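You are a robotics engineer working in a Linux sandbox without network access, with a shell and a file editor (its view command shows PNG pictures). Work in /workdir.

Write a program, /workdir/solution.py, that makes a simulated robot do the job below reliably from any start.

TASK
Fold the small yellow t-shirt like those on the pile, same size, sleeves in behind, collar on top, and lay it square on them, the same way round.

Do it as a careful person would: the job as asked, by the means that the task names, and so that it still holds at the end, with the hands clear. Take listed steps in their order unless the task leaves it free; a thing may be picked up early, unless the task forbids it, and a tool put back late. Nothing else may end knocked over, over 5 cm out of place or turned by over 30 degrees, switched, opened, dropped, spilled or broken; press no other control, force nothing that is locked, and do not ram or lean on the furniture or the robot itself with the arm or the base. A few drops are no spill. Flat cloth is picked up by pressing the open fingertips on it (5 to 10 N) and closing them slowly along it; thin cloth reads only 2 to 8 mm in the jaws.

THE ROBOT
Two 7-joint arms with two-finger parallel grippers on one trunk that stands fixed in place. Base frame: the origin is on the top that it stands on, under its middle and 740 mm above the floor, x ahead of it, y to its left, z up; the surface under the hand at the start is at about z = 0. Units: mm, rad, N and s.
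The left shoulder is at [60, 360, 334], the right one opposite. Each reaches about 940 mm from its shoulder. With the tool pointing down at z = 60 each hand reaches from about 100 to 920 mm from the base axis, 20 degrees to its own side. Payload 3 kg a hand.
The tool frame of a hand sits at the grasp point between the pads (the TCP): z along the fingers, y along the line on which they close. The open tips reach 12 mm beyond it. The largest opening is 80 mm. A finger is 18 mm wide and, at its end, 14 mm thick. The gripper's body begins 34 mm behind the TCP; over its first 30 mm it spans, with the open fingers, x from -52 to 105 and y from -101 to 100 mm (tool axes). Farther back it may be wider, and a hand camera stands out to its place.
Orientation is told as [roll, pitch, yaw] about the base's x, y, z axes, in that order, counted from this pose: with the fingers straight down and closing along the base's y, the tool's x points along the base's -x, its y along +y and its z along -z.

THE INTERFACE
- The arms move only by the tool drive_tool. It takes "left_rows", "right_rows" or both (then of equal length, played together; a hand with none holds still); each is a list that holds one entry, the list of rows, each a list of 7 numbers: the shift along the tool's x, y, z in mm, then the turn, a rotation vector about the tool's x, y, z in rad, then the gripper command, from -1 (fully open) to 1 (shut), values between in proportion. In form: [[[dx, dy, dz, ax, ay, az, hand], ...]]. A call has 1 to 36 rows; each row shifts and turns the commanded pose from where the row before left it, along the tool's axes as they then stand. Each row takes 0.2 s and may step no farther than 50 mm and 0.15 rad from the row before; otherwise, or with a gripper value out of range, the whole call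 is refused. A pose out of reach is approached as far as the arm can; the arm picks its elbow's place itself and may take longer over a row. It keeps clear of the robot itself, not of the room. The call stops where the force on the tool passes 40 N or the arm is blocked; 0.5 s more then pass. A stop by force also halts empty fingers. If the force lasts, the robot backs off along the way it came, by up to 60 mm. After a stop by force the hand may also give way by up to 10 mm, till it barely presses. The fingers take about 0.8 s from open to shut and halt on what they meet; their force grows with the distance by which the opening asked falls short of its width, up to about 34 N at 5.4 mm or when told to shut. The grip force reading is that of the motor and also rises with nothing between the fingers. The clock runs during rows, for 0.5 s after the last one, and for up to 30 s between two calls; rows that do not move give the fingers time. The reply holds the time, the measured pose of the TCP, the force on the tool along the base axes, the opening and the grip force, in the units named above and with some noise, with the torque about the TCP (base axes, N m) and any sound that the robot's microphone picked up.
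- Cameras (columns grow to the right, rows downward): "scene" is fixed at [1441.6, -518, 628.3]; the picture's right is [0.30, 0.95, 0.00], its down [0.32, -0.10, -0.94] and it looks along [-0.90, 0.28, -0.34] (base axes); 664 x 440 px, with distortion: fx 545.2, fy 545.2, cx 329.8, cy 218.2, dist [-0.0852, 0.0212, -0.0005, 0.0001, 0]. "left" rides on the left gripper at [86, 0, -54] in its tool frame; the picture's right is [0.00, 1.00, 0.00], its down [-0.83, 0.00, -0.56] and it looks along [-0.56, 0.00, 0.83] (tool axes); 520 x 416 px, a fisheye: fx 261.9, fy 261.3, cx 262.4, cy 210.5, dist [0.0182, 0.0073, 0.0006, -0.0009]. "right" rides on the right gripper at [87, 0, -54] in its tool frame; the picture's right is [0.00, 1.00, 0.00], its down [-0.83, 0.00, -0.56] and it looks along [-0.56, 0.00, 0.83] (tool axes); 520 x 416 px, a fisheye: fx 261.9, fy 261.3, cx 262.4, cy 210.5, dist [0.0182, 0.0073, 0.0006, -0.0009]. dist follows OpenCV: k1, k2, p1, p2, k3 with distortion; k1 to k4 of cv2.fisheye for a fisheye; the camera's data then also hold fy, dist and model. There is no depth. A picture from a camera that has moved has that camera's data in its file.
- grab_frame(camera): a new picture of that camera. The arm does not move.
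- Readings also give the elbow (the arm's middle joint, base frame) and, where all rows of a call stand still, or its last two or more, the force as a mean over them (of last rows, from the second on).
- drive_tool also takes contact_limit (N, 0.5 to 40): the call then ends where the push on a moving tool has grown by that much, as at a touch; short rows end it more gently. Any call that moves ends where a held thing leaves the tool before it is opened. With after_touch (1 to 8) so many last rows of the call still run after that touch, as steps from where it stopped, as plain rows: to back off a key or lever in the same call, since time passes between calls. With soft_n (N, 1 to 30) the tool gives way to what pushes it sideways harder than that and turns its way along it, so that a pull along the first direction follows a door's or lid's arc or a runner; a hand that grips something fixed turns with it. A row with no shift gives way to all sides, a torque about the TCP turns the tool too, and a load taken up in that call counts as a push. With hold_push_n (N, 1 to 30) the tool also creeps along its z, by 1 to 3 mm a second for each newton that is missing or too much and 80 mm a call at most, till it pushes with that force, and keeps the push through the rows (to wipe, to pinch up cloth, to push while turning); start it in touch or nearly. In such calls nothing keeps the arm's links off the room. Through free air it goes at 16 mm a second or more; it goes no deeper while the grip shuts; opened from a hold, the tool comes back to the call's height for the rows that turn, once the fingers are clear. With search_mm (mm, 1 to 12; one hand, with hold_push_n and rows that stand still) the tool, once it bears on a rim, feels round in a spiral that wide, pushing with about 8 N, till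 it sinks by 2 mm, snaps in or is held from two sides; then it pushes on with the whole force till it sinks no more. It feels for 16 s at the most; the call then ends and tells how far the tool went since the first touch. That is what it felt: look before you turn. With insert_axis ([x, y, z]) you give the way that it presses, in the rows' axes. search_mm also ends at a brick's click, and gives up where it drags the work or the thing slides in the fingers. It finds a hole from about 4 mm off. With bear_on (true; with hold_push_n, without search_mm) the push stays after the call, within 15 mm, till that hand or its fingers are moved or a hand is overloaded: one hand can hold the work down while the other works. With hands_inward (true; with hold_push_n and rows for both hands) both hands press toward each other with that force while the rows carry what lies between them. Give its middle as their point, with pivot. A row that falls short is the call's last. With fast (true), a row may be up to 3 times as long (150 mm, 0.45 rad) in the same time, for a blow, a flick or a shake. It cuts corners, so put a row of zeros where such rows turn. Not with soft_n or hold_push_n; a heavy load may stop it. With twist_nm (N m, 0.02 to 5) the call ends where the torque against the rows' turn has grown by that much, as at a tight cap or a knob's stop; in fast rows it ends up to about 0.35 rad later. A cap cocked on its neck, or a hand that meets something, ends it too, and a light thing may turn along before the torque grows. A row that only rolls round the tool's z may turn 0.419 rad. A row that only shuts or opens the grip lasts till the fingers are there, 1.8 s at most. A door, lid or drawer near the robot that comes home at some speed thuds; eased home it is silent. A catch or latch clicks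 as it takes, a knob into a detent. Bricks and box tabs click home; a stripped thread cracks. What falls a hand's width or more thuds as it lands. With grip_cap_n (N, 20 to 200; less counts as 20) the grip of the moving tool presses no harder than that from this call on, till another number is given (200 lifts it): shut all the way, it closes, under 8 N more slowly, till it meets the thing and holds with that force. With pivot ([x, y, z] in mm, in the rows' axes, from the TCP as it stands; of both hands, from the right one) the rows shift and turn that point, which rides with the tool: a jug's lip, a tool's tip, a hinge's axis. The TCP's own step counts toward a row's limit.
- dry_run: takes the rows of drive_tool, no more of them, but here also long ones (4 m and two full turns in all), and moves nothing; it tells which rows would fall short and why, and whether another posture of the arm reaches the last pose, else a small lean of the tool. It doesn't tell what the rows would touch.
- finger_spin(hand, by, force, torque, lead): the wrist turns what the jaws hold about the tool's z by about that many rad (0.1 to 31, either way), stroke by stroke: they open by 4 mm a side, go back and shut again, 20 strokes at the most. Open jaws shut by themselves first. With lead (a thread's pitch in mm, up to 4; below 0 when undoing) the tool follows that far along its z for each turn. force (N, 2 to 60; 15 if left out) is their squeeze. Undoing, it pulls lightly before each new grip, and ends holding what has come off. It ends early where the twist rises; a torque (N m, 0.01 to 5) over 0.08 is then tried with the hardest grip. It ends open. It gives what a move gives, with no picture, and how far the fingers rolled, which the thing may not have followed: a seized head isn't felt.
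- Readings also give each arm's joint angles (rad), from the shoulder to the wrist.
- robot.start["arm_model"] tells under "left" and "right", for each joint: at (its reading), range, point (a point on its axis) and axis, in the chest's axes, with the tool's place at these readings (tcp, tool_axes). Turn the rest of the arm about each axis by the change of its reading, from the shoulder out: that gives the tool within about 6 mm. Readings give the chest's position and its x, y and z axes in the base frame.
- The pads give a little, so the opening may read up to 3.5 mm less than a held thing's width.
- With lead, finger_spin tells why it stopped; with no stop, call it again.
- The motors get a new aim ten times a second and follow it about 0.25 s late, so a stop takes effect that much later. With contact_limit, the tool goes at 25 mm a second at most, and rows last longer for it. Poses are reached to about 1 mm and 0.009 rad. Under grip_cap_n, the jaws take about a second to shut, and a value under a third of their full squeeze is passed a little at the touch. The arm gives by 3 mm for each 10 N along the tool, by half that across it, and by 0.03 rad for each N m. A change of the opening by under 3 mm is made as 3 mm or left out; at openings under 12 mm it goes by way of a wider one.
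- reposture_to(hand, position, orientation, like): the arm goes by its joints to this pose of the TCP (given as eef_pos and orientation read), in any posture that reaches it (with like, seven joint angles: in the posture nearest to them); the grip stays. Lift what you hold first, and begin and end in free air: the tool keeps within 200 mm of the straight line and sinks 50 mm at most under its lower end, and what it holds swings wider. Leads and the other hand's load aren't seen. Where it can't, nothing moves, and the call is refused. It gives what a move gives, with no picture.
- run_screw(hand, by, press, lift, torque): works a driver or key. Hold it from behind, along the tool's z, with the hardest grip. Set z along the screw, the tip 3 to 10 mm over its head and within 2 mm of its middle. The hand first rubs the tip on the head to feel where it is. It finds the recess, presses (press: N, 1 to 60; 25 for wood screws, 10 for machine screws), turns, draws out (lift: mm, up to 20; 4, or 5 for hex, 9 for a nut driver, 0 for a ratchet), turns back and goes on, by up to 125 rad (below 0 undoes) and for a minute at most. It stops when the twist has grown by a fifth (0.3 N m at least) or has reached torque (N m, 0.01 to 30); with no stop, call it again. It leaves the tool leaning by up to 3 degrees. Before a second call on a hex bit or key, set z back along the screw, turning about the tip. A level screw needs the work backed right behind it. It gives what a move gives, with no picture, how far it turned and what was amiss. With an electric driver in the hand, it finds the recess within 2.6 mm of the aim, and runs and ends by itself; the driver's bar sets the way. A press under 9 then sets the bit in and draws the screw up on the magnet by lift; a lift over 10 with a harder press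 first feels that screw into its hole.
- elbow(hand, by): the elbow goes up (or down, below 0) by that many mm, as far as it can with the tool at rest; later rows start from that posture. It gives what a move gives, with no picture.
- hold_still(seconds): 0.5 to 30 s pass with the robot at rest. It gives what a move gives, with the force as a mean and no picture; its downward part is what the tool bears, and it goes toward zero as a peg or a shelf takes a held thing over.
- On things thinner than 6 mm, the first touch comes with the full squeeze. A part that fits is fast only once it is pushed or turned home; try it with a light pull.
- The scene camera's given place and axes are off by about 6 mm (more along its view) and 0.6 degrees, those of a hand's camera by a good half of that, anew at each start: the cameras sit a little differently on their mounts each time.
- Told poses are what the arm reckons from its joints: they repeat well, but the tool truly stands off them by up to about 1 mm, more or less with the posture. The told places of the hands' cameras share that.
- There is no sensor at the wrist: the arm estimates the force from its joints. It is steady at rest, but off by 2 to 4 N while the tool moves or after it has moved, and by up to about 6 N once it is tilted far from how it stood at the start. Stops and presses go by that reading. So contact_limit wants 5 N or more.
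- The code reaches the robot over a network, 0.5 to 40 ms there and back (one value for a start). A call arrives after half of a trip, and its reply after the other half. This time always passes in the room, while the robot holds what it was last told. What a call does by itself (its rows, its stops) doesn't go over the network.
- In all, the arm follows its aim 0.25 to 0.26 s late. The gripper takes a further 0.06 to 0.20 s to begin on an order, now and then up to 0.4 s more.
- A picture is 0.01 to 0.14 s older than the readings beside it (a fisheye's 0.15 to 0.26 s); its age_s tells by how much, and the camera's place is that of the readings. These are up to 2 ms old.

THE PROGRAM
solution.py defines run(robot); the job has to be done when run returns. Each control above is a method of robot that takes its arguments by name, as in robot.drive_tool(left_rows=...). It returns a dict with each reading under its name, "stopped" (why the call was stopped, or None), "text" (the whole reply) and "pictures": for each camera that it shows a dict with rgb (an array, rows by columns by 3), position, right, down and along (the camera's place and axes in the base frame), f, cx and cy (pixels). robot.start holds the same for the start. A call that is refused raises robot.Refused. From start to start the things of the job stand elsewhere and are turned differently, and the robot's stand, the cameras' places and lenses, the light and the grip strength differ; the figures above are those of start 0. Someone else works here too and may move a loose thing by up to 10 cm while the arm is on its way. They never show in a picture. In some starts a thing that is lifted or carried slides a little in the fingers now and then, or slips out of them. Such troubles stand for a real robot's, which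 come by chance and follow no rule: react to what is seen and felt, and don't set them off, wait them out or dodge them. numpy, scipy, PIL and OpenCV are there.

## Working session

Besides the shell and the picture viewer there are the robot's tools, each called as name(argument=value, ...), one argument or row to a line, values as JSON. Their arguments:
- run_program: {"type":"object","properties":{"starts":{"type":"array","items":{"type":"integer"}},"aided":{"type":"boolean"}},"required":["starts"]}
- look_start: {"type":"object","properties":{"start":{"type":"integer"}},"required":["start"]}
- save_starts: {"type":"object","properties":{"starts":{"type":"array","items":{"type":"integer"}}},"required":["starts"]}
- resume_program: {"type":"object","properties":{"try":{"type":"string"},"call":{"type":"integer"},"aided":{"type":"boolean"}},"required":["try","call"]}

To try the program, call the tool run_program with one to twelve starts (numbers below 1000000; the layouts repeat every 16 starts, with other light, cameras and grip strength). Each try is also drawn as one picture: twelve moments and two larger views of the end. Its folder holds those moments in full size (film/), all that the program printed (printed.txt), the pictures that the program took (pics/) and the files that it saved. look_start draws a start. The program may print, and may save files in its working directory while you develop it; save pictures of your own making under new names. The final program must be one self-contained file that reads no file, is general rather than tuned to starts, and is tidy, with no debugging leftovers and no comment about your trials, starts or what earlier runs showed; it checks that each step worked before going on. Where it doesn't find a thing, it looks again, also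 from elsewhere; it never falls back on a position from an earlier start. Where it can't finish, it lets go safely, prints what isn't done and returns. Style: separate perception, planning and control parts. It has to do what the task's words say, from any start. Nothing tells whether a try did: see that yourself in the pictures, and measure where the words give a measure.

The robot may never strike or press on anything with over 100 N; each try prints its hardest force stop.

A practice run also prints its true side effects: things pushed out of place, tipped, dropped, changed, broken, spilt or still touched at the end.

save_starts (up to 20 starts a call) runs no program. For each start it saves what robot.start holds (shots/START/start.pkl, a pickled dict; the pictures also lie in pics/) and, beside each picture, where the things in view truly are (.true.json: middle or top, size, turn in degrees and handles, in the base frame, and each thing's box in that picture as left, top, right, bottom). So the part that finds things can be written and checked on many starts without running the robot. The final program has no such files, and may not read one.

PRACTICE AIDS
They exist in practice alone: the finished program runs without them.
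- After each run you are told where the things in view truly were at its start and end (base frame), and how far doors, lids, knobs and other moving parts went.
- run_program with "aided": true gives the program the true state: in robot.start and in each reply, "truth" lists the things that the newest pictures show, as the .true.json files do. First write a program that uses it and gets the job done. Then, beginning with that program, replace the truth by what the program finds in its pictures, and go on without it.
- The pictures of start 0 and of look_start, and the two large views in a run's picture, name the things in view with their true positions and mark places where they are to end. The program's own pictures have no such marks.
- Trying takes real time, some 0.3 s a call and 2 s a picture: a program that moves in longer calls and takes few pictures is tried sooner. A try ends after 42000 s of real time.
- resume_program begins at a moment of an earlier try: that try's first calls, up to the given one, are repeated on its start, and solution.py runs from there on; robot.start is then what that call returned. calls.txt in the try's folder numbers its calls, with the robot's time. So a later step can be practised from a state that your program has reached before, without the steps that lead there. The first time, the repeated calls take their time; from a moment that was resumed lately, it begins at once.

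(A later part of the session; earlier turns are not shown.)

```bash
cd /workdir && wc -l src/*.py && cat src/32_ways.py
```

```text
   72 src/10_geometry.py
   82 src/20_vision.py
   25 src/22_table.py
  188 src/25_pattern.py
  129 src/27_pile.py
   85 src/28_sighting.py
  164 src/30_planning.py
  144 src/32_ways.py
  148 src/35_kinematics.py
  117 src/40_control.py
  169 src/45_handling.py
  190 src/50_task.py
 1513 total


# ---------------------------------------------------------------- planning: ways of the hands

SPEED = 240.0
PINCH_GAP = 44.0
LOOK_HEIGHT = 430.0
LOOK_SPAN = 260.0
PAT_GAP, PAT_HEIGHT = 35.0, 76.0
CLOSE_LEAN = 0.3            # hands that are close together lean apart by this much
ACROSS = np.pi / 2          # the hands stand side by side, the left one on the left
FOLD_BACK = ((213, 184, 0), (151, 160, 0.3), (106, 101, 0.5), (71, 56, 0.6), (30, 36, 0.6), (0, 28, 0.6))
LANDING = ((1.0, 220), (0.88, 183), (0.67, 138), (0.43, 96), (0.15, 53), (0.0, 32))
# Where the landing begins, the share of the splay that is kept high up and low down, and the hands' tilt.
LANDING_STYLES = ((-113, 1, 0.25, 0.7), (-88, 1, 0.25, 0.7), (-96, 1, 0.8, 0.4), (-70, 0.7, 0.7, 0.3), (-73, 0.4, 0.2, 0.7))
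SPLAY = 0.4                 # turning the pinches by this much keeps the hanging sleeves from swinging out
SWING = 18.0                # how far the hem swings aside for each rad by which one pinch is turned more

# Both hands: the middle between them, their distance, the direction from the right one to the left one,
# how they tilt about that line, how much they lean apart beyond their need, and how much both lean to the left.
Pair = namedtuple("Pair", "x y z span angle tilt splay slant speed", defaults=(ACROSS, 0.0, 0.0, 0.0, SPEED))


def both(*pairs, **more):
    """Waypoints for the two hands. Their fingers close across the line between them; the cameras are outside."""
    steps = [pairs[0]]
    for a, b in zip(pairs, pairs[1:]):
        count = int(abs(b.angle - a.angle) / 0.34) + 1
        steps += [Pair(*values)._replace(speed=b.speed) for values in np.linspace(a, b, count + 1)[1:]]
    return [{h: dict(more, pos=at(p[:2] + SIDE[h] * p.span / 2 * heading(p.angle), p.z), yaw=p.angle - np.pi * (h == "left"),
                     lean=(SIDE[h] * p.tilt, -np.clip((LOOK_SPAN - p.span) / 540, 0, CLOSE_LEAN) - p.splay - SIDE[h] * p.slant),
                     speed=p.speed)
             for h in HANDS} for p in steps]


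def looking_way(centre):
    return both(Pair(np.clip(centre[0], 340, 380), np.clip(centre[1], -470, 470), LOOK_HEIGHT, LOOK_SPAN, splay=-0.1),
                gap=PINCH_GAP)


def approaching_way(grasp, room, gap):
    """Down to just above the cloth."""
    way = both(Pair(*grasp.centre, 320, max(grasp.span, 190), (grasp.angle + ACROSS) / 2),
               Pair(*grasp.centre, 150, grasp.span, grasp.angle), gap=gap)
    return way + [{h: dict(way[-1][h], pos=at(point, room.floor(point) + 42), speed=100)
                   for h, point in grasp.points.items()}]


def lifting_way(grasp, room, goal):
    return both(Pair(*grasp.centre, 360 if room.floor(grasp.centre) else 125, grasp.span, grasp.angle, speed=180), goal)


def nearest_x(room, y, span):
    """How near to the robot the two hands draw the cloth: as near as the arms' feet allow and the shirt needs."""
    offset = np.abs(np.abs(y + np.array([span, -span]) / 2) - SHOULDER["left"][1]).min()
    return max(SHOULDER["left"][0] + np.sqrt(max(200 ** 2 - offset ** 2, 80 ** 2)),
               room.table.front - (330 if span > 300 else 420))


def spreading_station(room, span):
    """Where along the table the shirt can be drawn farthest from the edge, clear of the pile."""
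    half = max(span / 2 + 50, 210)
    places = np.arange(min(room.free_to(160) - half, 0), -400, -5)
    return min(places, key=lambda y: nearest_x(room, y, span) - 0.02 * y + 3 * max(-230 - y - span / 2, 0)
               + 3 * max(room.table.right + half - y, 0), default=-400.0)


def folding_station(room):
    return min(-20.0, room.free_to(room.table.front - 235) - 240)


def spreading_ways(room, hung):
    """Ways that lower the hanging shirt past the table's edge and draw it over that edge towards the robot."""
    front, y, span = room.table.front, spreading_station(room, hung.span), hung.span
    for short, low, tilt in ((0, 24, 0), (0, 30, 0.3), (25, 30, 0.3), (25, 50, 0.5), (80, 60, 0.6)):
        back = nearest_x(room, y, span) + short
        yield both(Pair(front + 55, y, hung.z - 40, span), Pair(front + 55, y, 290, span), Pair(back + 155, y, 120, span),
                   *(Pair(back + x, y, low + z, span, tilt=tilt, speed=150) for x, z in ((50, 30), (0, 0))))


def folding_way(room, hung):
    """Draws the lower side of the hanging shirt onto the table, then lays the front back over it.
    The upper side hangs beyond the fingers and is tucked under on the way down."""
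    front, y, span = room.table.front, hung.y, hung.span
    return both(Pair(front + 50, y, 370, span), Pair(front + 50, y, 230, span),
                *(Pair(front - 40 - back, y, z, span, tilt=tilt, speed=130 if tilt else SPEED) for back, z, tilt in FOLD_BACK))


def splayed(leans, share):
    """Splay and slant that turn both hands on from the leans with which they pinched; a share of 0 undoes all."""
    return share * (np.mean(leans) - CLOSE_LEAN + SPLAY), share * (leans[0] - leans[1]) / 2


def landing_place(pile, along, aside=0.0):
    """Where the middle between the hands passes over the pile."""
    return pile.place(along, aside - 0.45 * overreach(pile))


def swing(rows, pile, leans):
    """How far to the left the hem hangs as it touches down, where one pinch is turned more than the other."""
    touch = np.argmin([abs(posture.pos[2] - pile.top - 200) for posture in rows["left"]])
    return SWING * sum(SIDE[hand] * (rows[hand][touch].lean[1] + lean) for hand, lean in zip(HANDS, leans))


def carrying_ways(grasp, pile, leans):
    """Ways that lift the strip by its middle, so that it folds in half, and bring it in front of the pile."""
    (x, y), span, (splay, slant) = grasp.centre, grasp.span, splayed(leans, 1.0)
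    for share, (out, ahead) in product((1.0, 0.6), ((540, 150), (470, 120), (420, 80))):
        yield both(Pair(x, y, 70, span, grasp.angle, 0.0, splay - SPLAY, slant, 140),
                   Pair(x + 30, y + 40, pile.top + 240, span, grasp.angle, 0.2, splay, slant, 140),
                   Pair(out, min(y + 140, pile.centre[1]), pile.top + 250, span, ACROSS, 0.45, *splayed(leans, share)),
                   Pair(*landing_place(pile, 0) + (ahead, 0), pile.top + 260, span, pile.angle + ACROSS, 0.45,
                        *splayed(leans, share)))


def landing_ways(span, pile, leans, swung=0.0):
    """Ways that set the hem down at the pile's collar and lay both halves down from there.
    The later ones, for an arm at the end of its reach, leave the fold to sink the last bit by itself."""
    end, angle = pile.length / 2 - 22, pile.angle + ACROSS
    for arc, (begin, high, low, tilt) in product((LANDING, LANDING[:-1]), LANDING_STYLES):
        yield both(Pair(*landing_place(pile, 0), pile.top + 260, span, angle, 0.85 * tilt, *splayed(leans, high), 200),
                   *(Pair(*landing_place(pile, end + rest * (begin - end), -rest * swung), pile.top + z, span, angle,
                          tilt * (1 - 0.15 * rest), *splayed(leans, np.interp(rest, (0, 0.6), (low, high))), 110)
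                     for rest, z in arc), care=True)


def patting_hand(pile):
    """The hand that can stand most nearly upright on the pile."""
    return min(HANDS, key=lambda hand: abs(norm(pile.centre - SHOULDER[hand][:2]) - 450))


def patting_way(hand, place, pile):
    return [{hand: dict(pos=at(place, pile.top + PAT_HEIGHT), yaw=wrap(pile.angle, np.pi), gap=PAT_GAP)}]


def trailing_way(room, hand, span):
    """Lays the shirt that hangs from one hand along the table, with the other hand high beside it."""
    x, y = room.table.front - 160, np.clip(room.free_to(200) - 230, -200, 0)
    way = both(*(Pair(x, y + SIDE[hand] * (along - apart / 2), 420, apart)
                 for along, apart in ((-170, min(span, LOOK_SPAN)), (60, LOOK_SPAN), (170, LOOK_SPAN))))
    for step, z in zip(way, (420, 150, 45)):
        step[hand]["pos"][2] = z
        step[OTHER[hand]]["pos"][2] = max(z, 240)
    return way
```

```bash
cd /workdir && cat src/50_task.py src/45_handling.py
```

```text
# ---------------------------------------------------------------- the task

MAX_STEPS = 70
STEPS_TO_REDO = 25          # steps that must be left to take the shirt back off the pile
GOOD_ENOUGH = (0.75, 0.85, 0.95, 1.0, np.inf)       # the largest flaw that is let pass, stacking by stacking
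MAX_PATTINGS = 3
USUAL_PILE_HEIGHT = 40.0    # till it has been measured


class Lost(Exception):
    """Something that the job needs cannot be found."""


class Job:
    """Looks at the shirt again and again, and each time takes the step that its state calls for."""

    def __init__(self, robot):
        self.room = Room()
        self.arms = Arms(robot, self.room)
        self.hands = Handling(self.arms, self.room)
        self.random = np.random.default_rng(1)
        self.place = None           # where the shirt is expected
        self.last = None            # where it was last held
        self.sides_folded = False
        self.holds = []             # the kinds of hold since the sides were last folded
        self.foldings = self.stackings = 0
        self.flaws = None           # those of the shirt, while it is on the pile

    def survey(self):
        """Finds the table, the pile and its height, and roughly the shirt."""
        room = self.room
        for x, y in ((400, 315), (460, 380), (420, 220)):
            self.hands.overlook({h: (x, y * SIDE[h]) for h in HANDS})
            pictures = [self.arms.picture(hand) for hand in HANDS]
            room.table = find_table(View(pictures))
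            if room.table:
                break
        else:
            raise Lost("the table was not found")
        shirt = sight_shirt(pictures, room, 20)
        self.place = shirt.shape.centre if shirt else np.array([340.0, 0.0])
        piles = [find_pile(picture, room.table, USUAL_PILE_HEIGHT) for picture in pictures]
        room.pile = piles[0] or piles[1] or self.seek_pile([], USUAL_PILE_HEIGHT)
        if not room.pile:
            raise Lost("the pile was not found")

    def seek_pile(self, likely, top):
        for place in likely + [(300, y) for y in (250, 500, 0, -250, -500)]:
            pile = find_pile(self.hands.picture_of(place), self.room.table, top)
            if pile:
                return pile
        return None

    def follow_pile(self):
        room = self.room
        room.pile = self.seek_pile([room.pile.centre], room.pile.top) or room.pile

    def measure_pile(self):
        """Takes a close look at the pile, and one from beside it for its height."""
        room = self.room
        for side in (-1, 1, -1):
            self.follow_pile()
            first = room.pile
            pictures = [self.hands.picture_of(first.centre, aside) for aside in (150 * side, 0)]
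            piles = [find_pile(picture, room.table, first.top) for picture in pictures]
            if all(piles) and norm(piles[1].centre - first.centre) < 4:
                room.pile = find_pile(pictures[1], room.table, pile_height(pictures, piles)) or first
                return

    def sight(self, place):
        """Looks at a place with both hands, and keeps track of the pile meanwhile."""
        pictures = self.hands.look(place)
        if pile_has_moved(pictures, self.room.pile):
            self.follow_pile()
            pictures = self.hands.look(place)
        return sight_shirt(pictures, self.room, 10 if self.sides_folded else 4)

    def seek_shirt(self):
        for place in [self.place] + [(340, y) for y in (0, -400, 400)]:
            shirt = self.sight(place)
            if shirt and not shirt.whole:
                shirt = self.sight(shirt.shape.centre)
            if shirt:
                self.place = shirt.shape.centre
                return shirt
        raise Lost("the yellow shirt was not found on the table")

    def step(self):
        """One step towards the folded shirt on the pile."""
        self.flaws = None
        if self.sides_folded:
            self.measure_pile()
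        shirt = self.seek_shirt()
        if self.sides_folded:
            strip = shirt.folded(-1)
            if max(strip_flaws(strip).values()) < 0.9 + 0.1 * self.foldings and self.holds.count("middle") < 3:
                return self.stack(strip)
        self.sides_folded, lie = False, fit_shirt(shirt.shape)
        score = lie.score if lie else 0
        if score > max(560 - 15 * len(self.holds), 400) and lie.face_up(shirt.trees) and self.holds[-2:] != ["fold", "fold"]:
            grasp = self.hands.cheapest_in_reach(folding_grasps(lie, shirt.trees))
            if grasp:
                return self.fold_sides(grasp)
        return self.spread(shirt, lie if score > 120 else None)

    def spread(self, shirt, lie):
        """Takes the most promising hold. Holds that have not helped lately give way to others."""
        grasps = tip_grasps(shirt.shape, self.last) + unstacking_grasps(shirt.shape, self.room.pile)
        if lie:
            grasps += spreading_grasps(lie, lie.face_up(shirt.trees))
        if self.last and self.last.kind in ("top", "hem"):
            grasps += turning_grasps(shirt.shape, self.last, shirt.shows_print)
        for grasp in grasps:
            grasp.cost += (2 * (grasp.distance(self.last) < FRESH) + 0.4 * self.holds[-4:].count(grasp.kind)
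                           + self.random.uniform(0, 0.08 * min(len(self.holds), 10)))
        grasp = self.hands.cheapest_in_reach(grasps)
        if not grasp:
            raise Trouble("no two corners of the shirt are within reach")
        self.holds.append(grasp.kind)
        self.last = Grasp(*grasp.points.values())
        self.last = self.hands.spread(grasp)
        self.place = self.last.centre

    def fold_sides(self, grasp):
        self.holds.append("fold")
        self.last = self.hands.fold_sides(grasp)
        self.place, self.sides_folded, self.holds = self.last.centre, True, []
        self.foldings += 1

    def stack(self, strip):
        grasp, self.last = carrying_grasp(strip, self.room.pile), None
        self.holds.append("middle")
        leans = self.hands.fold_in_half(grasp)
        self.sides_folded = False
        self.attempt(self.hands.lay_on_pile, grasp.span, leans)
        self.finish()

    def finish(self):
        """Pats the shirt on the pile flat, all over and then where bumps are left, and measures its flaws."""
        room = self.room
        for pattings in range(MAX_PATTINGS + 1):
            pictures = [self.hands.picture_of(room.pile.centre, aside) for aside in (-130, 130, 0)]
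            shirt = sight_shirt(pictures[2:], room, 10)
            if not (shirt and room.on_pile(shirt.shape.centre)):
                return
            places, thickness = relief(pictures, shirt.shape, room.pile.top)
            pats = bumps(places, thickness) if pattings else patting_places(shirt.shape, room.pile)
            if not pats or pattings == MAX_PATTINGS:
                break
            self.attempt(self.hands.pat, pats)
        self.place, self.flaws = room.pile.centre, final_flaws(shirt, thickness.max(), room.pile)
        self.stackings += 1

    def attempt(self, action, *arguments):
        try:
            action(*arguments)
        except Trouble as trouble:
            self.recover(trouble)

    def recover(self, trouble):
        for _ in range(2):
            print("Letting go because", trouble)
            try:
                return self.hands.put_down()
            except Trouble as further:
                trouble = further

    def work(self):
        self.survey()
        for steps_left in range(MAX_STEPS, 0, -1):
            self.attempt(self.step)
            if self.flaws and (max(self.flaws.values()) <= GOOD_ENOUGH[self.stackings - 1] or steps_left < STEPS_TO_REDO):
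                return

    def report(self):
        if not self.flaws:
            return "Not done: the shirt does not lie folded on the pile."
        flaws = [flaw for flaw, measure in self.flaws.items() if measure > 1]
        return f"Not done: the shirt is on the pile, but {', '.join(flaws)}." if flaws else "The shirt lies folded on the pile."


def run(robot):
    job = Job(robot)
    try:
        job.work()
    except (Lost, Trouble, robot.Refused) as reason:
        job.recover(reason)
    print(job.report())


# ---------------------------------------------------------------- control: handling cloth

SURVEY_HEIGHT, SURVEY_TILT = 440.0, 0.3
CARRY_GAP = 56.0
TWO_PLIES = 2.7             # an opening that shows both the front and the back in the fingers
FOUR_PLIES = 4.4            # an opening that shows a flap in the fingers too


class Handling:
    """Looks at cloth, pinches and moves it. Raises Trouble where a step falls short."""

    def __init__(self, arms, room):
        self.arms, self.room = arms, room

    def rise(self, height):
        aims = self.arms.aim
        if min(aim.pos[2] for aim in aims.values()) < height - 20:
            self.arms.move([{h: dict(pos=at(aim.pos, max(aim.pos[2], height))) for h, aim in aims.items()}], most=np.inf)

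    def overlook(self, places):
        """Brings hands high above places, with their cameras looking straight down."""
        arms = self.arms
        self.rise(400)
        for hand in 2 * sorted(places, key=lambda h: SIDE[h] * (arms.pos(h)[1] - places[h][1])):
            goal = at(places[hand], SURVEY_HEIGHT)
            if norm(arms.pos(hand) - goal) > 10 or abs(arms.aim[hand].yaw) > 0.1:
                arms.travel(hand, goal, 0.0, SURVEY_TILT)

    def hover(self, hand, x, y):
        """Brings a hand's camera high above a place, and the other hand out of its way."""
        self.overlook({hand: (x + 110, y), OTHER[hand]: (400, y - SIDE[hand] * max(400, SIDE[hand] * y + 150))})

    def picture_of(self, place, shift=0.0):
        """A picture from straight above a place, or that far to the left of it, by the hand on that side."""
        hand = "left" if place[1] > -100 else "right"
        self.hover(hand, place[0], place[1] + shift)
        return self.arms.picture(hand)

    def look(self, centre):
        """Both hands' pictures from above a place."""
        way = looking_way(centre)
        if any(norm(self.arms.pos(h) - way[0][h]["pos"]) > 15 for h in HANDS):
            self.arms.move(way, most=2.0)
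        self.arms.straighten(free=True)
        return [self.arms.picture(hand) for hand in HANDS]

    def cheapest_in_reach(self, grasps):
        for grasp in sorted(grasps, key=lambda grasp: grasp.cost):
            if abs(grasp.angle - ACROSS) < ACROSS + 0.25 and all(map(self.room.firm, grasp.points.values())):
                way = approaching_way(grasp, self.room, PINCH_GAP)
                way.append({h: dict(point, pos=point["pos"] - [0, 0, 18]) for h, point in way[-1].items()})
                if self.arms.plan(way, level=True)[1] < 0.8:
                    return grasp
        return None

    def nip(self, hands, gap, force, deeper):
        """Presses the open fingertips on the cloth and closes them along it."""
        arms = self.arms
        for hand in hands:
            arms.touch(hand, force)
        arms.drive({h: [arms.aim[h]._replace(pos=arms.aim[h].pos - [0, 0, deeper], gap=g) for g in (gap, SHUT)] for h in hands})
        for _ in range(3):
            if max(map(arms.width, hands)) > 18:
                arms.grip(hands, SHUT)

    def pinch(self, grasp, gap=PINCH_GAP, force=6.0, deeper=1.2, least=THINNEST):
        """Takes the cloth with both hands. A hand that has too little in it tries once more."""
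        arms = self.arms
        arms.move(approaching_way(grasp, self.room, gap), level=True)
        self.nip(HANDS, gap, force, deeper)
        missed = [h for h in HANDS if arms.width(h) <= max(least, TWO_PLIES)]
        if missed:
            arms.grip(missed, gap)
            arms.drive({h: [arms.aim[h]._replace(pos=arms.aim[h].pos + [0, 0, 14])] for h in missed})
            self.nip(missed, gap, force + 2, deeper)
        if min(map(arms.width, HANDS)) <= least:
            raise Trouble("the fingers did not get hold of the cloth")

    def carry(self, *ways):
        """Moves cloth that both hands hold."""
        self.arms.move(*ways)
        if not all(map(self.arms.holds, HANDS)):
            raise Trouble("the cloth slipped out of the fingers")

    def let_go(self, away=(0, 0), gap=PINCH_GAP):
        """Opens the fingers and draws them out of the cloth."""
        aims = self.arms.aim.items()
        self.arms.move([{h: dict(gap=gap, lean=aim.lean) for h, aim in aims},
                        {h: dict(pos=aim.pos + at(away, 24), lean=aim.lean, speed=110) for h, aim in aims},
                        {h: dict(pos=aim.pos + at(away, 120), lean=(0, aim.lean[1])) for h, aim in aims}], most=np.inf)

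    def stretch(self, hung):
        """Draws the hands apart till the cloth between them pulls. Gives their pose when it is just taut."""
        pulls = []
        while hung.span < 470:
            hung = hung._replace(span=hung.span + 19)
            self.carry(both(hung))
            pulls.append(self.arms.force("right")[1] - self.arms.force("left")[1])
            gain = pulls[-1] - np.clip(np.median(pulls[:-1] or [0]), -2, 2)
            if gain > 4.2:
                return hung._replace(span=max(hung.span - 20 - 2.2 * gain, 110))
        return hung._replace(span=hung.span - 20)

    def spread(self, grasp):
        """Lets the shirt hang from two points and lays it out on the table."""
        self.pinch(grasp)
        hung = Pair(self.room.table.front - 85, spreading_station(self.room, 370), 400 if grasp.kind == "side" else 480,
                    grasp.taut + 4 if grasp.taut else grasp.span)
        self.carry(lifting_way(grasp, self.room, hung))
        self.carry(*spreading_ways(self.room, hung if grasp.taut else self.stretch(hung)))
        laid = Grasp(*(self.arms.pos(h)[:2] for h in HANDS), kind=grasp.kind)
        self.let_go()
        return laid

    def fold_sides(self, grasp):
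        """Folds both sides of the shirt, with the sleeves, in behind its front."""
        self.pinch(grasp, least=TWO_PLIES)
        hung = Pair(self.room.table.front - 85, folding_station(self.room), 400, grasp.taut)
        self.carry(lifting_way(grasp, self.room, hung))
        self.carry(folding_way(self.room, hung))
        laid = Grasp(*(self.arms.pos(h)[:2] for h in HANDS))
        self.let_go((25, 0), gap=30)
        return laid

    def fold_in_half(self, grasp):
        """Lifts the strip by its middle and brings it in front of the pile. Gives the leans with which it was pinched."""
        arms, pile = self.arms, self.room.pile
        self.pinch(grasp, CARRY_GAP, force=7.0, deeper=1.8, least=FOUR_PLIES)
        leans = [-arms.aim[hand].lean[1] for hand in HANDS]
        self.carry(*carrying_ways(grasp, pile, leans))
        arms.straighten(free=False)
        if pile_has_moved([arms.picture(hand) for hand in HANDS], pile):
            raise Trouble("the pile has been moved")
        return leans

    def lay_on_pile(self, span, leans):
        pile = self.room.pile
        rows, _ = self.arms.easiest(landing_ways(span, pile, leans))
        self.carry(*landing_ways(span, pile, leans, swing(rows, pile, leans)))
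        self.let_go(28 * heading(pile.angle), gap=30)

    def pat(self, places):
        """Presses the shirt on the pile flat with the open fingertips of one hand."""
        arms, pile = self.arms, self.room.pile
        hand = patting_hand(pile)
        self.hover(hand, *pile.centre)
        for way in (patting_way(hand, place, pile) for place in places):
            rows, strain = arms.plan(way, level=True)
            above = rows[hand][-1]
            if strain < 1 and abs(above.lean[1]) < 1.15:
                arms.move(way, level=True)
                arms.touch(hand, 8.0)
                arms.drive({hand: [above._replace(pos=pos) for pos in np.linspace(arms.pos(hand), above.pos, 4)[1:]]})

    def put_down(self):
        """Lays whatever the hands still hold on the table, and lets go."""
        arms = self.arms
        hand = max(HANDS, key=lambda h: arms.holds(h) * arms.width(h))
        try:
            if arms.holds(hand) and arms.pos(hand)[2] > 100:
                way = trailing_way(self.room, hand, norm(arms.pos("left") - arms.pos("right")))
                self.rise(330)
                arms.move(way[:1], most=2.0)
                arms.grip([OTHER[hand]], PINCH_GAP)
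                arms.move(way[1:], most=2.0)
        finally:
            self.let_go()
```

```bash
cd /workdir && cat src/30_planning.py src/35_kinematics.py src/40_control.py
```

```text
# ---------------------------------------------------------------- planning: where to take hold

INSET = 20.0                # how far inside the outline a pinch is set
FRESH = 70.0                # a new hold differs from the last one by this much
# Places in the pattern, and pairs of them, each with the number of further steps that it is likely to cost.
HEM = {(128, 18): 0.0, (108, 16): 0.2, (135, 55): 0.4, (135, 75): 0.5, (135, 95): 0.6, (135, 115): 0.8, (135, 140): 1.0}
TOP = {(128, 368): 0.0, (108, 376): 0.15, (85, 386): 0.4}
SLEEVE = {(200, 310): 0.8}
HOLDS = {"side": (HEM, {**TOP, **SLEEVE}, 1, 0.0), "top": (TOP, {**TOP, **SLEEVE}, -1, 1.3), "hem": (HEM, HEM, -1, 2.0)}
BLIND_COST = 2.6
FOLD_MARKS = ((75, 15), (75, 389))
FOLD_LINE = 87.0            # from the shirt's middle line
FOLD_LENGTH, FOLD_INSET = 369.0, 16.0
CARRY_INSET, LEAST_SPAN = 40.0, 84.0
EASY_REACH = 925.0          # from a shoulder
PAT_PLACES = ((-70, -43), (-70, 43), (-35, 43), (-35, -43), (8, -43), (8, 43), (84, 45), (84, -45))    # along, across
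FLAT_THICKNESS = 34.0       # a folded shirt that is no thicker needs no more patting


class Grasp:
    """A point for each hand, and the span at which the cloth between them is taut, if that is known."""

    def __init__(self, left, right, taut=None, kind="tips", cost=0.0):
        self.points, self.taut, self.kind, self.cost = {"left": left, "right": right}, taut, kind, cost
        self.centre, self.span = (left + right) / 2, norm(left - right)
        self.angle = np.pi / 2 + wrap(angle_of(left - right) - np.pi / 2)

    def distance(self, other):
        """How far its newest point lies from the points of another grasp."""
        if not other:
            return np.inf
        return max(min(norm(mine - theirs) for theirs in other.points.values()) for mine in self.points.values())


def corners(shape):
    """Places to pinch at the tips of an outline, with the sharpness of each."""
    sharpness = shape.sharpness()
    rank = sharpness.copy()
    rank[cv2.convexHull(shape.edge.astype(np.float32), returnPoints=False)[:, 0]] += 0.1
    tips, places = [], []
    for i in np.argsort(-rank):
        if rank[i] > 0.14 and all(norm(shape.edge[i] - shape.edge[j]) > 40 for j in tips):
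            tips.append(i)
    limit = shape.front - EDGE_ROOM - 6
    for i in tips:
        point = shape.edge[i] + INSET * shape.inward(shape.edge[i])
        if point[0] <= limit:
            places.append((point, sharpness[i]))
        else:
            rim = shape.edge[np.argmin(norm(shape.edge - point) + 1e4 * (shape.edge[:, 0] > limit))]
            places.append((np.minimum(rim + INSET * shape.inward(rim), [limit, np.inf]), 0.0))
    return places


def tip_grasps(shape, last):
    """Grasps at two tips of an outline. The cheap ones are far apart and have all the cloth to one side."""
    grasps = []
    for (left, sharp_left), (right, sharp_right) in permutations(corners(shape), 2):
        grasp = Grasp(left, right)
        if grasp.span >= 110:
            along, across = turned(shape.sparse - grasp.centre, -grasp.angle).T
            side = np.sign(across.mean())
            beyond = np.mean(side * across < -18)
            over = max(-along.min() - grasp.span / 2, 0) + max(along.max() - grasp.span / 2, 0)
            grasp.cost = (3 * beyond + over / 400 - min(grasp.span, 380) / 300 - 0.5 * min(sharp_left, sharp_right)
                          - min(grasp.distance(last), 200) / 300 - (0.1 + 0.2 * side) * np.sin(grasp.angle))
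            grasps.append(grasp)
    least = min((grasp.cost for grasp in grasps), default=0.0)
    for grasp in grasps:
        grasp.cost += BLIND_COST - least
    return grasps


def unstacking_grasps(shape, pile):
    """Grasps that take the shirt back off the pile, by its collar's end if possible."""
    points = [pile.place(along, across) for along in (-75, 0, 75) for across in (-62, 62)]
    return [Grasp(left, right, cost=BLIND_COST - 1 + pile.local((left + right) / 2)[0] / 150)
            for left, right in permutations([point for point in points if shape.distance(point) < -12], 2)
            if norm(left - right) >= 110]


def marked_grasps(lie, first, second, mirror, fit):
    """Grasps at two marks of the pattern, for either side of it and either hand on the first mark.
    Each comes with its marks, and with whether the face that is up will hang towards the robot."""
    for side in (1, -1):
        marks = np.array([first, second]) * [[side, 1], [side * mirror, 1]]
        places, fits = zip(*(lie.locate(tuple(mark)) for mark in marks))
        length, span = norm(marks[0] - marks[1]), norm(places[0] - places[1])
        if min(fits) >= fit and 110 < span < length + 30:
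            for left, right in ((0, 1), (1, 0)):
                grasp = Grasp(places[left], places[right], max(length, span) if span > length - 25 else None)
                grasp.cost = 0.3 * left * (mirror > 0) + 0.15 * abs(grasp.angle - np.pi / 2) + 1.5 * max(0.7 - min(fits), 0)
                yield grasp, marks, (CHEST - marks[0]) @ perp(marks[left] - marks[right]) > 0


def spreading_grasps(lie, face_up):
    """Grasps at known places of the shirt. The cheapest lay it out lengthwise and face up."""
    for kind, (firsts, seconds, mirror, cost) in HOLDS.items():
        for first, second in product(firsts, seconds):
            for grasp, marks, inward in marked_grasps(lie, first, second, mirror, 0.42):
                grasp.kind = kind
                grasp.cost += cost + firsts[first] + seconds[second] + 2 * lie.draped(*marks)
                if kind == "side":
                    grasp.cost += 0.8 * (inward == face_up) + np.clip((480 - lie.score) / 200, 0, 1)
                yield grasp


def turning_grasps(shape, laid, face_up):
    """For the shirt that was laid down by one end: grasps at a corner of that end and the far end of the same side."""
    inner = np.argwhere(shape.field < -14) * RES + shape.origin
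    tips = [point for point, _ in corners(shape)]
    for hand, point in laid.points.items() if tips and len(inner) else ():
        near, far = inner[np.argmin(norm(inner - point))], max(tips, key=lambda tip: tip @ [2.5, SIDE[hand]])
        if norm(near - point) < 45 and norm(far - near) > 180:
            for left, right in permutations((near, far)):
                inward = (shape.centre - near) @ perp(left - right) > 0
                yield Grasp(left, right, None, "side", 0.6 + 0.4 * (inward == face_up))


def folding_grasps(lie, trees):
    """Grasps at the ends of a fold line of the shirt that lies face up.
    A pleat shifts the shirt's outline, so the line is placed by the print as well."""
    for grasp, marks, inward in marked_grasps(lie, *FOLD_MARKS, 1, 0.4):
        if inward and grasp.taut and not lie.draped(*marks):
            along, outward = heading(grasp.angle), heading(grasp.angle - np.pi / 2)
            by_print = np.percentile((grasp.centre - trees) @ outward, 2) + PRINT_WIDTH / 2 + np.sign(marks[0, 0]) * PRINT_MIDDLE[0]
            error = np.clip(abs(marks[0, 0]) - 8 - by_print, -8, 24)
            hem_first = (lie.spread(marks[0]) - grasp.centre) @ along > 0
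            shifts = FOLD_LINE - abs(marks[0, 0]) + error * np.array([1.0, 0.25] if hem_first else [0.25, 1.0])
            ends = grasp.centre + np.outer(shifts, outward) + np.outer([0.5, -0.5], grasp.span * along)
            ends -= np.outer([1, -1] * np.clip(lie.shape.distance(ends) + FOLD_INSET, -4, 25), 1.1 * along)
            yield Grasp(*ends, max(FOLD_LENGTH, norm(ends[0] - ends[1])), cost=grasp.cost)


def overreach(pile):
    """How much too far away the pile is for the right hand (above 0) or for the left one (below 0)."""
    return sum(-SIDE[h] * np.clip(norm(at(pile.place(pile.length / 2, SIDE[h] * LEAST_SPAN / 2), pile.top) - SHOULDER[h])
                                  - EASY_REACH, 0, 26) for h in HANDS)


def carrying_grasp(strip, pile):
    """The grasp across the strip where it is to be folded in half, through both of its flaps.
    A hand that barely reaches the pile keeps nearer to its edge of the strip."""
    along, lack = np.clip(pile.length - strip.length / 2, 2, 12), 0.7 * overreach(pile)
    stations, *sides = strip.sides()
    right, left = (np.interp(along, stations, side) for side in sides)
    inset = min(CARRY_INSET, (left - right + abs(lack) - LEAST_SPAN) / 2)
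    return Grasp(strip.place(along, left - inset - min(lack, 0)), strip.place(along, right + inset - max(lack, 0)))


def patting_places(shape, pile):
    return list(shape.centre + turned(np.array(PAT_PLACES, float), pile.angle))


def bumps(places, thickness, count=3):
    """The thickest places of the folded shirt, where they are too thick."""
    found = []
    while len(found) < count and thickness.max() > FLAT_THICKNESS:
        peak = places[np.argmax(thickness)]
        found.append(places[(thickness > thickness.max() - 4) & (norm(places - peak) < 40)].mean(0))
        thickness = thickness * (norm(places - found[-1]) > 45)
    return found


# ---------------------------------------------------------------- planning: arm postures

MAST = np.array([-15.0, 0.0])
HAND_BODY = np.array([[x, y, z] for x in (-32, 32) for y, z in ((-101, -95), (-101, -38), (-55, -38), (55, -38), (101, -38),
                                                                (101, -95))] + [[108, 0, -40], [-54, 0, -34]], float)
HAND_BALLS = np.array([[0, -72, -68], [0, 0, -68], [0, 72, -68], [85, 0, -60], [0, 0, -140], [0, 0, -225]], float)
FOREARM_BALLS = ((0, 0), (0, 75), (0.3, 45), (0.6, 10), (1, 0))     # share of the way to the elbow, sideways bulge
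BALL_RADII = np.array([34, 45, 34, 24, 48, 50, 52, 52, 56, 62, 72, 62, 62, 62, 62], float)
HAND_PART, WRIST_PART, FOREARM_PART, UPPER_PART, ELBOW_BALL = slice(5), slice(8), slice(11), slice(11, None), 10
COLUMN_RADIUS, MAST_RADIUS = 63.0, 25.0
MAX_STEP, MAX_TURN, YAW_STEP, LEAN_STEP = 49.0, 0.148, 0.115, 0.09
LEAN_STEPS = np.array([(0, 0)] + [r * heading(k * np.pi / 4) for r in (0.03, LEAN_STEP) for k in range(8)])
MAX_TILT = 1.4
ELBOW_RESERVE = 0.06 * np.eye(7)[3]
CLOTH_LEVER = 15.0

Posture = namedtuple("Posture", "pos yaw lean frame gap joints balls")


def ball_gaps(a, radii_a, b, radii_b):
    return norm(a[:, :, None] - b[:, None]) - radii_a[:, None] - radii_b


def column_gap(hand, balls, radii):
    """How near balls come to the column that carries an arm."""
    offset = balls - SHOULDER[hand]
    return (np.hypot(norm(offset[..., :2]), np.maximum(offset[..., 2], 0)) - radii).min(1) - COLUMN_RADIUS


def middle_yaw(hand, xy):
    return angle_of(np.asarray(xy[:2]) - SHOULDER[hand][:2]) - 0.6 * SIDE[hand]


class Chain:
    """One arm's kinematics, to foresee its postures. The methods work on many postures at once."""

    def __init__(self, hand, model, chest):
        self.hand = hand
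        self.rest = np.array(model["at"])
        self.points = np.array(model["point"]) + chest
        self.axes = unit(model["axis"])
        self.tcp = np.array(model["tcp"]) + chest
        self.frame = Rotation.from_matrix(np.array(model["tool_axes"]).T).as_matrix()
        self.range = np.array(model["range"])

    def forward(self, joints):
        steps = Rotation.from_rotvec(((joints - self.rest)[..., None] * self.axes).reshape(-1, 3)).as_matrix()
        steps = steps.reshape(-1, 7, 3, 3)
        turn, shift, points, axes = np.tile(np.eye(3), (len(joints), 1, 1)), 0.0, [], []
        for i in range(7):
            points.append(turn @ self.points[i] + shift)
            axes.append(turn @ self.axes[i])
            turn = turn @ steps[:, i]
            shift = points[i] - turn @ self.points[i]
        return turn @ self.tcp + shift, turn @ self.frame, np.stack(points, 1), np.stack(axes, 1)

    def step(self, joints, pos, frames, shares=(0.5, 1.0, 1.0), held=()):
        """Joint angles for poses near by, with the least joint motion."""
        for share in shares:
            p, f, points, axes = self.forward(joints)
            jac = np.concatenate([np.cross(axes, p[:, None] - points) / 1000, axes], 2)
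            jac[:, held] = 0
            turn = Rotation.from_matrix(frames @ f.transpose(0, 2, 1)).as_rotvec()
            error = share * np.concatenate([(pos - p) / 1000, turn], 1)[..., None]
            change = jac @ np.linalg.solve(jac.transpose(0, 2, 1) @ jac + 1e-4 * np.eye(6), error)
            joints = joints + change[..., 0]
        return joints

    def upright(self, pos, frame, yaw):
        """Joint angles for a pose, with the elbow in the upright plane through the shoulder."""
        side = -SIDE[self.hand]
        bearing = angle_of((pos - 200 * frame[:, 2] - SHOULDER[self.hand])[:2])
        seed = np.array([[side * bearing, -0.1, 0, 2.1, 0, 1.2, side * (bearing - yaw)]])
        joints = self.step(seed, pos, frame[None], shares=[0.2] * 6 + [0.5] * 6 + [1.0] * 3, held=[2])[0]
        return np.clip(joints, *self.range.T)

    def body(self, joints):
        """The TCP, the corners of the hand, and balls that cover the arm from the hand to the shoulder."""
        pos, frames, points, axes = self.forward(joints)
        shoulder, wrist, elbow, bulge = SHOULDER[self.hand], points[:, 5], points[:, 3], -SIDE[self.hand] * axes[:, 5]
        arm = [wrist + (elbow - wrist) * share + bulge * out for share, out in FOREARM_BALLS]
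        arm += [shoulder + (points[:, 2] - shoulder) * share for share in (0.7, 0.35)]
        arm += [shoulder + axes[:, 1] * out for out in (-55, 55)]
        corners, balls = (pos[:, None] + local @ frames.transpose(0, 2, 1) for local in (HAND_BODY, HAND_BALLS))
        return pos, corners, np.concatenate([balls, np.stack(arm, 1)], 1)

    def strains(self, joints, pos, other, room, care=False):
        """The arm's balls, and how near it comes to each of its limits: 0 is easy, 1 is too near."""
        tcp, corners, balls = self.body(joints)
        gaps = ball_gaps(balls, BALL_RADII, other.balls[None], BALL_RADII)
        gaps[:, HAND_PART, HAND_PART] += 18
        wrist, forearm = ((balls[:, part], BALL_RADII[part]) for part in (WRIST_PART, FOREARM_PART))
        trunk = np.min([ball_gaps(*wrist, balls[:, UPPER_PART], BALL_RADII[UPPER_PART]).min((1, 2)),
                        column_gap(self.hand, *wrist), column_gap(OTHER[self.hand], *forearm) - 15,
                        *(column_gap(hand, corners, 16.0) for hand in HANDS),
                        (norm(balls[..., :2] - MAST) - BALL_RADII).min(1) - MAST_RADIUS], 0)
        ground = (corners[..., 2] - room.ground(corners[..., :2])).min(1)
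        margin = np.minimum(joints - self.range[:, 0], self.range[:, 1] - joints - ELBOW_RESERVE).min(1)
        return balls, np.maximum(np.column_stack([
            (62 - gaps.min((1, 2))) / 50, (45 - trunk) / 40, (24 - ground) / 18, (0.25 - margin) / 0.24,
            (1.0 - joints[:, 3]) / 0.55, (-60 - balls[:, ELBOW_BALL, 0]) / 85, (norm(tcp - pos) - 5) / 8,
            (np.abs(joints[:, 2]) - 0.5) / 1.0, (np.abs(joints[:, 4]) - 1.0 - 0.65 * care) / (1.2 - 0.2 * care),
            (0.4 - joints[:, 5]) / 1.1]), 0)

    def advance(self, now, pos, yaw, point, level, other, room):
        """The posture one row on towards a waypoint, with the lean that suits the arm best, and its greatest strain."""
        wish, care = point.get("lean", (0.0, 0.0)) - now.lean, point.get("care", 0.0)
        steps = np.vstack([LEAN_STEPS, wish * min(1, LEAN_STEP / max(norm(wish), 1e-9))])
        frames = leaning(yaw, now.lean + steps)
        joints = self.step(np.tile(now.joints, (len(steps), 1)), pos, frames)
        balls, strains = self.strains(joints, pos, other, room, care)
        roll = 1 + 200 * level * np.exp(-(max(pos[2] - 40, 0) / 70) ** 2)
        cost = (steps - wish) ** 2 @ [roll + care, 1 + 7 * care] + 0.3 * (steps ** 2).sum(1) + 3 * (strains ** 2).sum(1)
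        cost += 1e3 * np.maximum(np.abs(now.lean[0] + steps[:, 0]) - MAX_TILT, 0)
        best = np.argmin(cost + 1e6 * (Rotation.from_matrix(now.frame.T @ frames).magnitude() > MAX_TURN))
        return (Posture(pos, yaw, now.lean + steps[best], frames[best], point.get("gap", now.gap), joints[best], balls[best]),
                strains[best].max())


def cloth_offset(posture, point):
    """How far beside the TCP the cloth hangs from tilted fingers."""
    return point.get("care", 0.0) * CLOTH_LEVER * np.sin(posture.lean[0]) * at(heading(posture.yaw - np.pi / 2), 0)


def plan_rows(chains, room, start, way, level):
    """Postures, row by row, through waypoints; and the greatest strain on the way.
    A waypoint gives pos, yaw, gap, lean and speed for each hand that moves; a pose that is left out stays.
    Where it asks for care, the hand keeps close to that lean and pos is where the held cloth is to hang."""
    now, rows, worst, lagging = dict(start), {h: [] for h in way[0]}, 0.0, False
    for points in way:
        begin = {h: np.r_[now[h].pos + cloth_offset(now[h], w), now[h].yaw] for h, w in points.items()}
        shift = {h: np.r_[w.get("pos", now[h].pos), w.get("yaw", now[h].yaw)] - begin[h] for h, w in points.items()}
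        step = min(0.2 * min(w.get("speed", SPEED) for w in points.values()), MAX_STEP)
        needed = np.ceil(max(max(norm(s[:3]) / step, abs(s[3]) / YAW_STEP, 1) for s in shift.values()) - 1e-6)
        done, extra = 0.0, 8 if level and points is way[-1] else 0
        while done < needed or (lagging and extra):
            extra -= done >= needed
            done, lagging = min(done + (1 / 3 if lagging else 1), needed), False
            for hand, w in points.items():
                pose, before = begin[hand] + shift[hand] * done / needed, now[hand]
                now[hand], strain = chains[hand].advance(before, pose[:3] - cloth_offset(before, w), pose[3], w,
                                                         level, now[OTHER[hand]], room)
                rows[hand].append(now[hand])
                worst = max(worst, strain)
                lagging |= norm(now[hand].lean - before.lean) > 0.08 and (strain > 0.4 or level and pose[2] < 60)
    return rows, max(worst, *(level * abs(now[h].lean[0]) / 0.08 for h in rows))


# ---------------------------------------------------------------- control: the arms

MAX_ROWS = 36
SHUT = 0.0
THINNEST = 1.2              # an opening that shows cloth between shut fingers


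class Arms:
    """Moves the hands through waypoints in the base frame."""

    def __init__(self, robot, room):
        self.robot, self.room = robot, room
        self.state = dict(robot.start)
        chest = np.array(self.state["chest position"])
        self.chains = {h: Chain(h, robot.start["arm_model"][h], chest) for h in HANDS}
        self.aim = {}
        for hand in HANDS:
            self.take_reading(hand, SHUT if self.state[hand + "_grasp_force"] > 10 else self.width(hand))

    def pos(self, hand):
        return np.array(self.state[hand + "_eef_pos"], float)

    def width(self, hand):
        return self.state[hand + "_grip_width"]

    def holds(self, hand):
        return self.aim[hand].gap == SHUT and self.width(hand) > THINNEST

    def force(self, hand):
        return np.array(self.state[hand + "_ft_force"], float)

    def joints(self, hand):
        return np.array(self.state[hand + "_joint angles"], float)

    def picture(self, camera):
        return self.robot.grab_frame(camera=camera)["pictures"][camera]

    def take_reading(self, hand, gap):
        """Goes on from where the hand truly is."""
        frame = rpy(*self.state[hand + "_orientation"])
        near = self.aim[hand].yaw if hand in self.aim else middle_yaw(hand, self.pos(hand))
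        yaw, tilt, lean = Rotation.from_matrix(DOWN @ frame).as_euler("ZXY")
        self.aim[hand] = Posture(self.pos(hand), near + wrap(-yaw - near), np.array([tilt, lean]), frame, gap, None, None)

    def postures(self):
        return {h: self.aim[h]._replace(joints=self.joints(h), balls=self.chains[h].body(self.joints(h)[None])[2][0])
                for h in HANDS}

    def plan(self, way, level=False):
        return plan_rows(self.chains, self.room, self.postures(), way, level)

    def easiest(self, ways, level=False):
        """The plan for the first of the ways that is easy, else for the easiest."""
        rows, strain = None, np.inf
        for way in ways:
            if strain > 0.9:
                rows, strain = min((rows, strain), self.plan(way, level), key=lambda plan: plan[1])
        return rows, strain

    def move(self, *ways, level=False, most=1.25):
        """Plays the easiest of the ways. With level, the fingertips end side by side."""
        rows, strain = self.easiest(ways, level)
        if strain > most:
            raise Trouble("the arms cannot follow the way safely")
        for first in range(0, max(map(len, rows.values())), MAX_ROWS):
            if not self.drive({h: r[first:first + MAX_ROWS] for h, r in rows.items()}):
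                raise Trouble(self.state["stopped"] or "a move fell short")

    def drive(self, postures, **options):
        rows = {}
        for hand, sequence in postures.items():
            listed = []
            for posture in sequence:
                last, self.aim[hand] = self.aim[hand], posture
                row = (*(last.frame.T @ (posture.pos - last.pos)), *turn_between(last.frame, posture.frame),
                       np.clip(1 - posture.gap / 40, -1, 1))
                listed.append([float(v) for v in row])
            rows[hand + "_rows"] = [listed]
        self.state.update(self.robot.drive_tool(**rows, **options))
        arrived = not self.state["stopped"]
        for hand in postures:
            off = norm(self.aim[hand].pos - self.pos(hand))
            if off > 2.5 or options or self.state["stopped"]:
                self.take_reading(hand, self.aim[hand].gap)
            arrived &= off < 14
        return arrived

    def grip(self, hands, gap):
        return self.drive({h: [self.aim[h]._replace(gap=gap)] for h in hands})

    def travel(self, hand, pos, yaw, tilt=0.0):
        """Goes through free air by the joints, into the posture with the elbow on top."""
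        pos, frame = np.asarray(pos, float), rpy(0, tilt, yaw)
        like = self.chains[hand].upright(pos, frame, yaw)
        try:
            self.state.update(self.robot.reposture_to(
                hand=hand, position=pos.tolist(), orientation=[0.0, tilt, float(wrap(yaw))], like=like.tolist()))
        except self.robot.Refused:
            return False
        self.aim[hand] = self.aim[hand]._replace(yaw=yaw)
        self.take_reading(hand, self.aim[hand].gap)
        return norm(self.pos(hand) - pos) < 10

    def touch(self, hand, force):
        """Goes straight down till the fingertips press with that force. Tells whether they do."""
        aim = self.aim[hand]
        self.drive({hand: [aim._replace(pos=at(aim.pos, z)) for z in np.arange(aim.pos[2] - 4, 5, -4)[:MAX_ROWS]]},
                   contact_limit=force)
        return bool(self.state["stopped"])

    def straighten(self, free):
        """Brings elbows that have drifted back on top. Unless the hands are free, they rest meanwhile."""
        for hand, aim in self.aim.items():
            if abs(self.joints(hand)[2]) > 0.35 and not (free and self.travel(hand, aim.pos, aim.yaw, aim.lean[1])):
                self.state.update(self.robot.elbow(hand=hand, by=250))
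```

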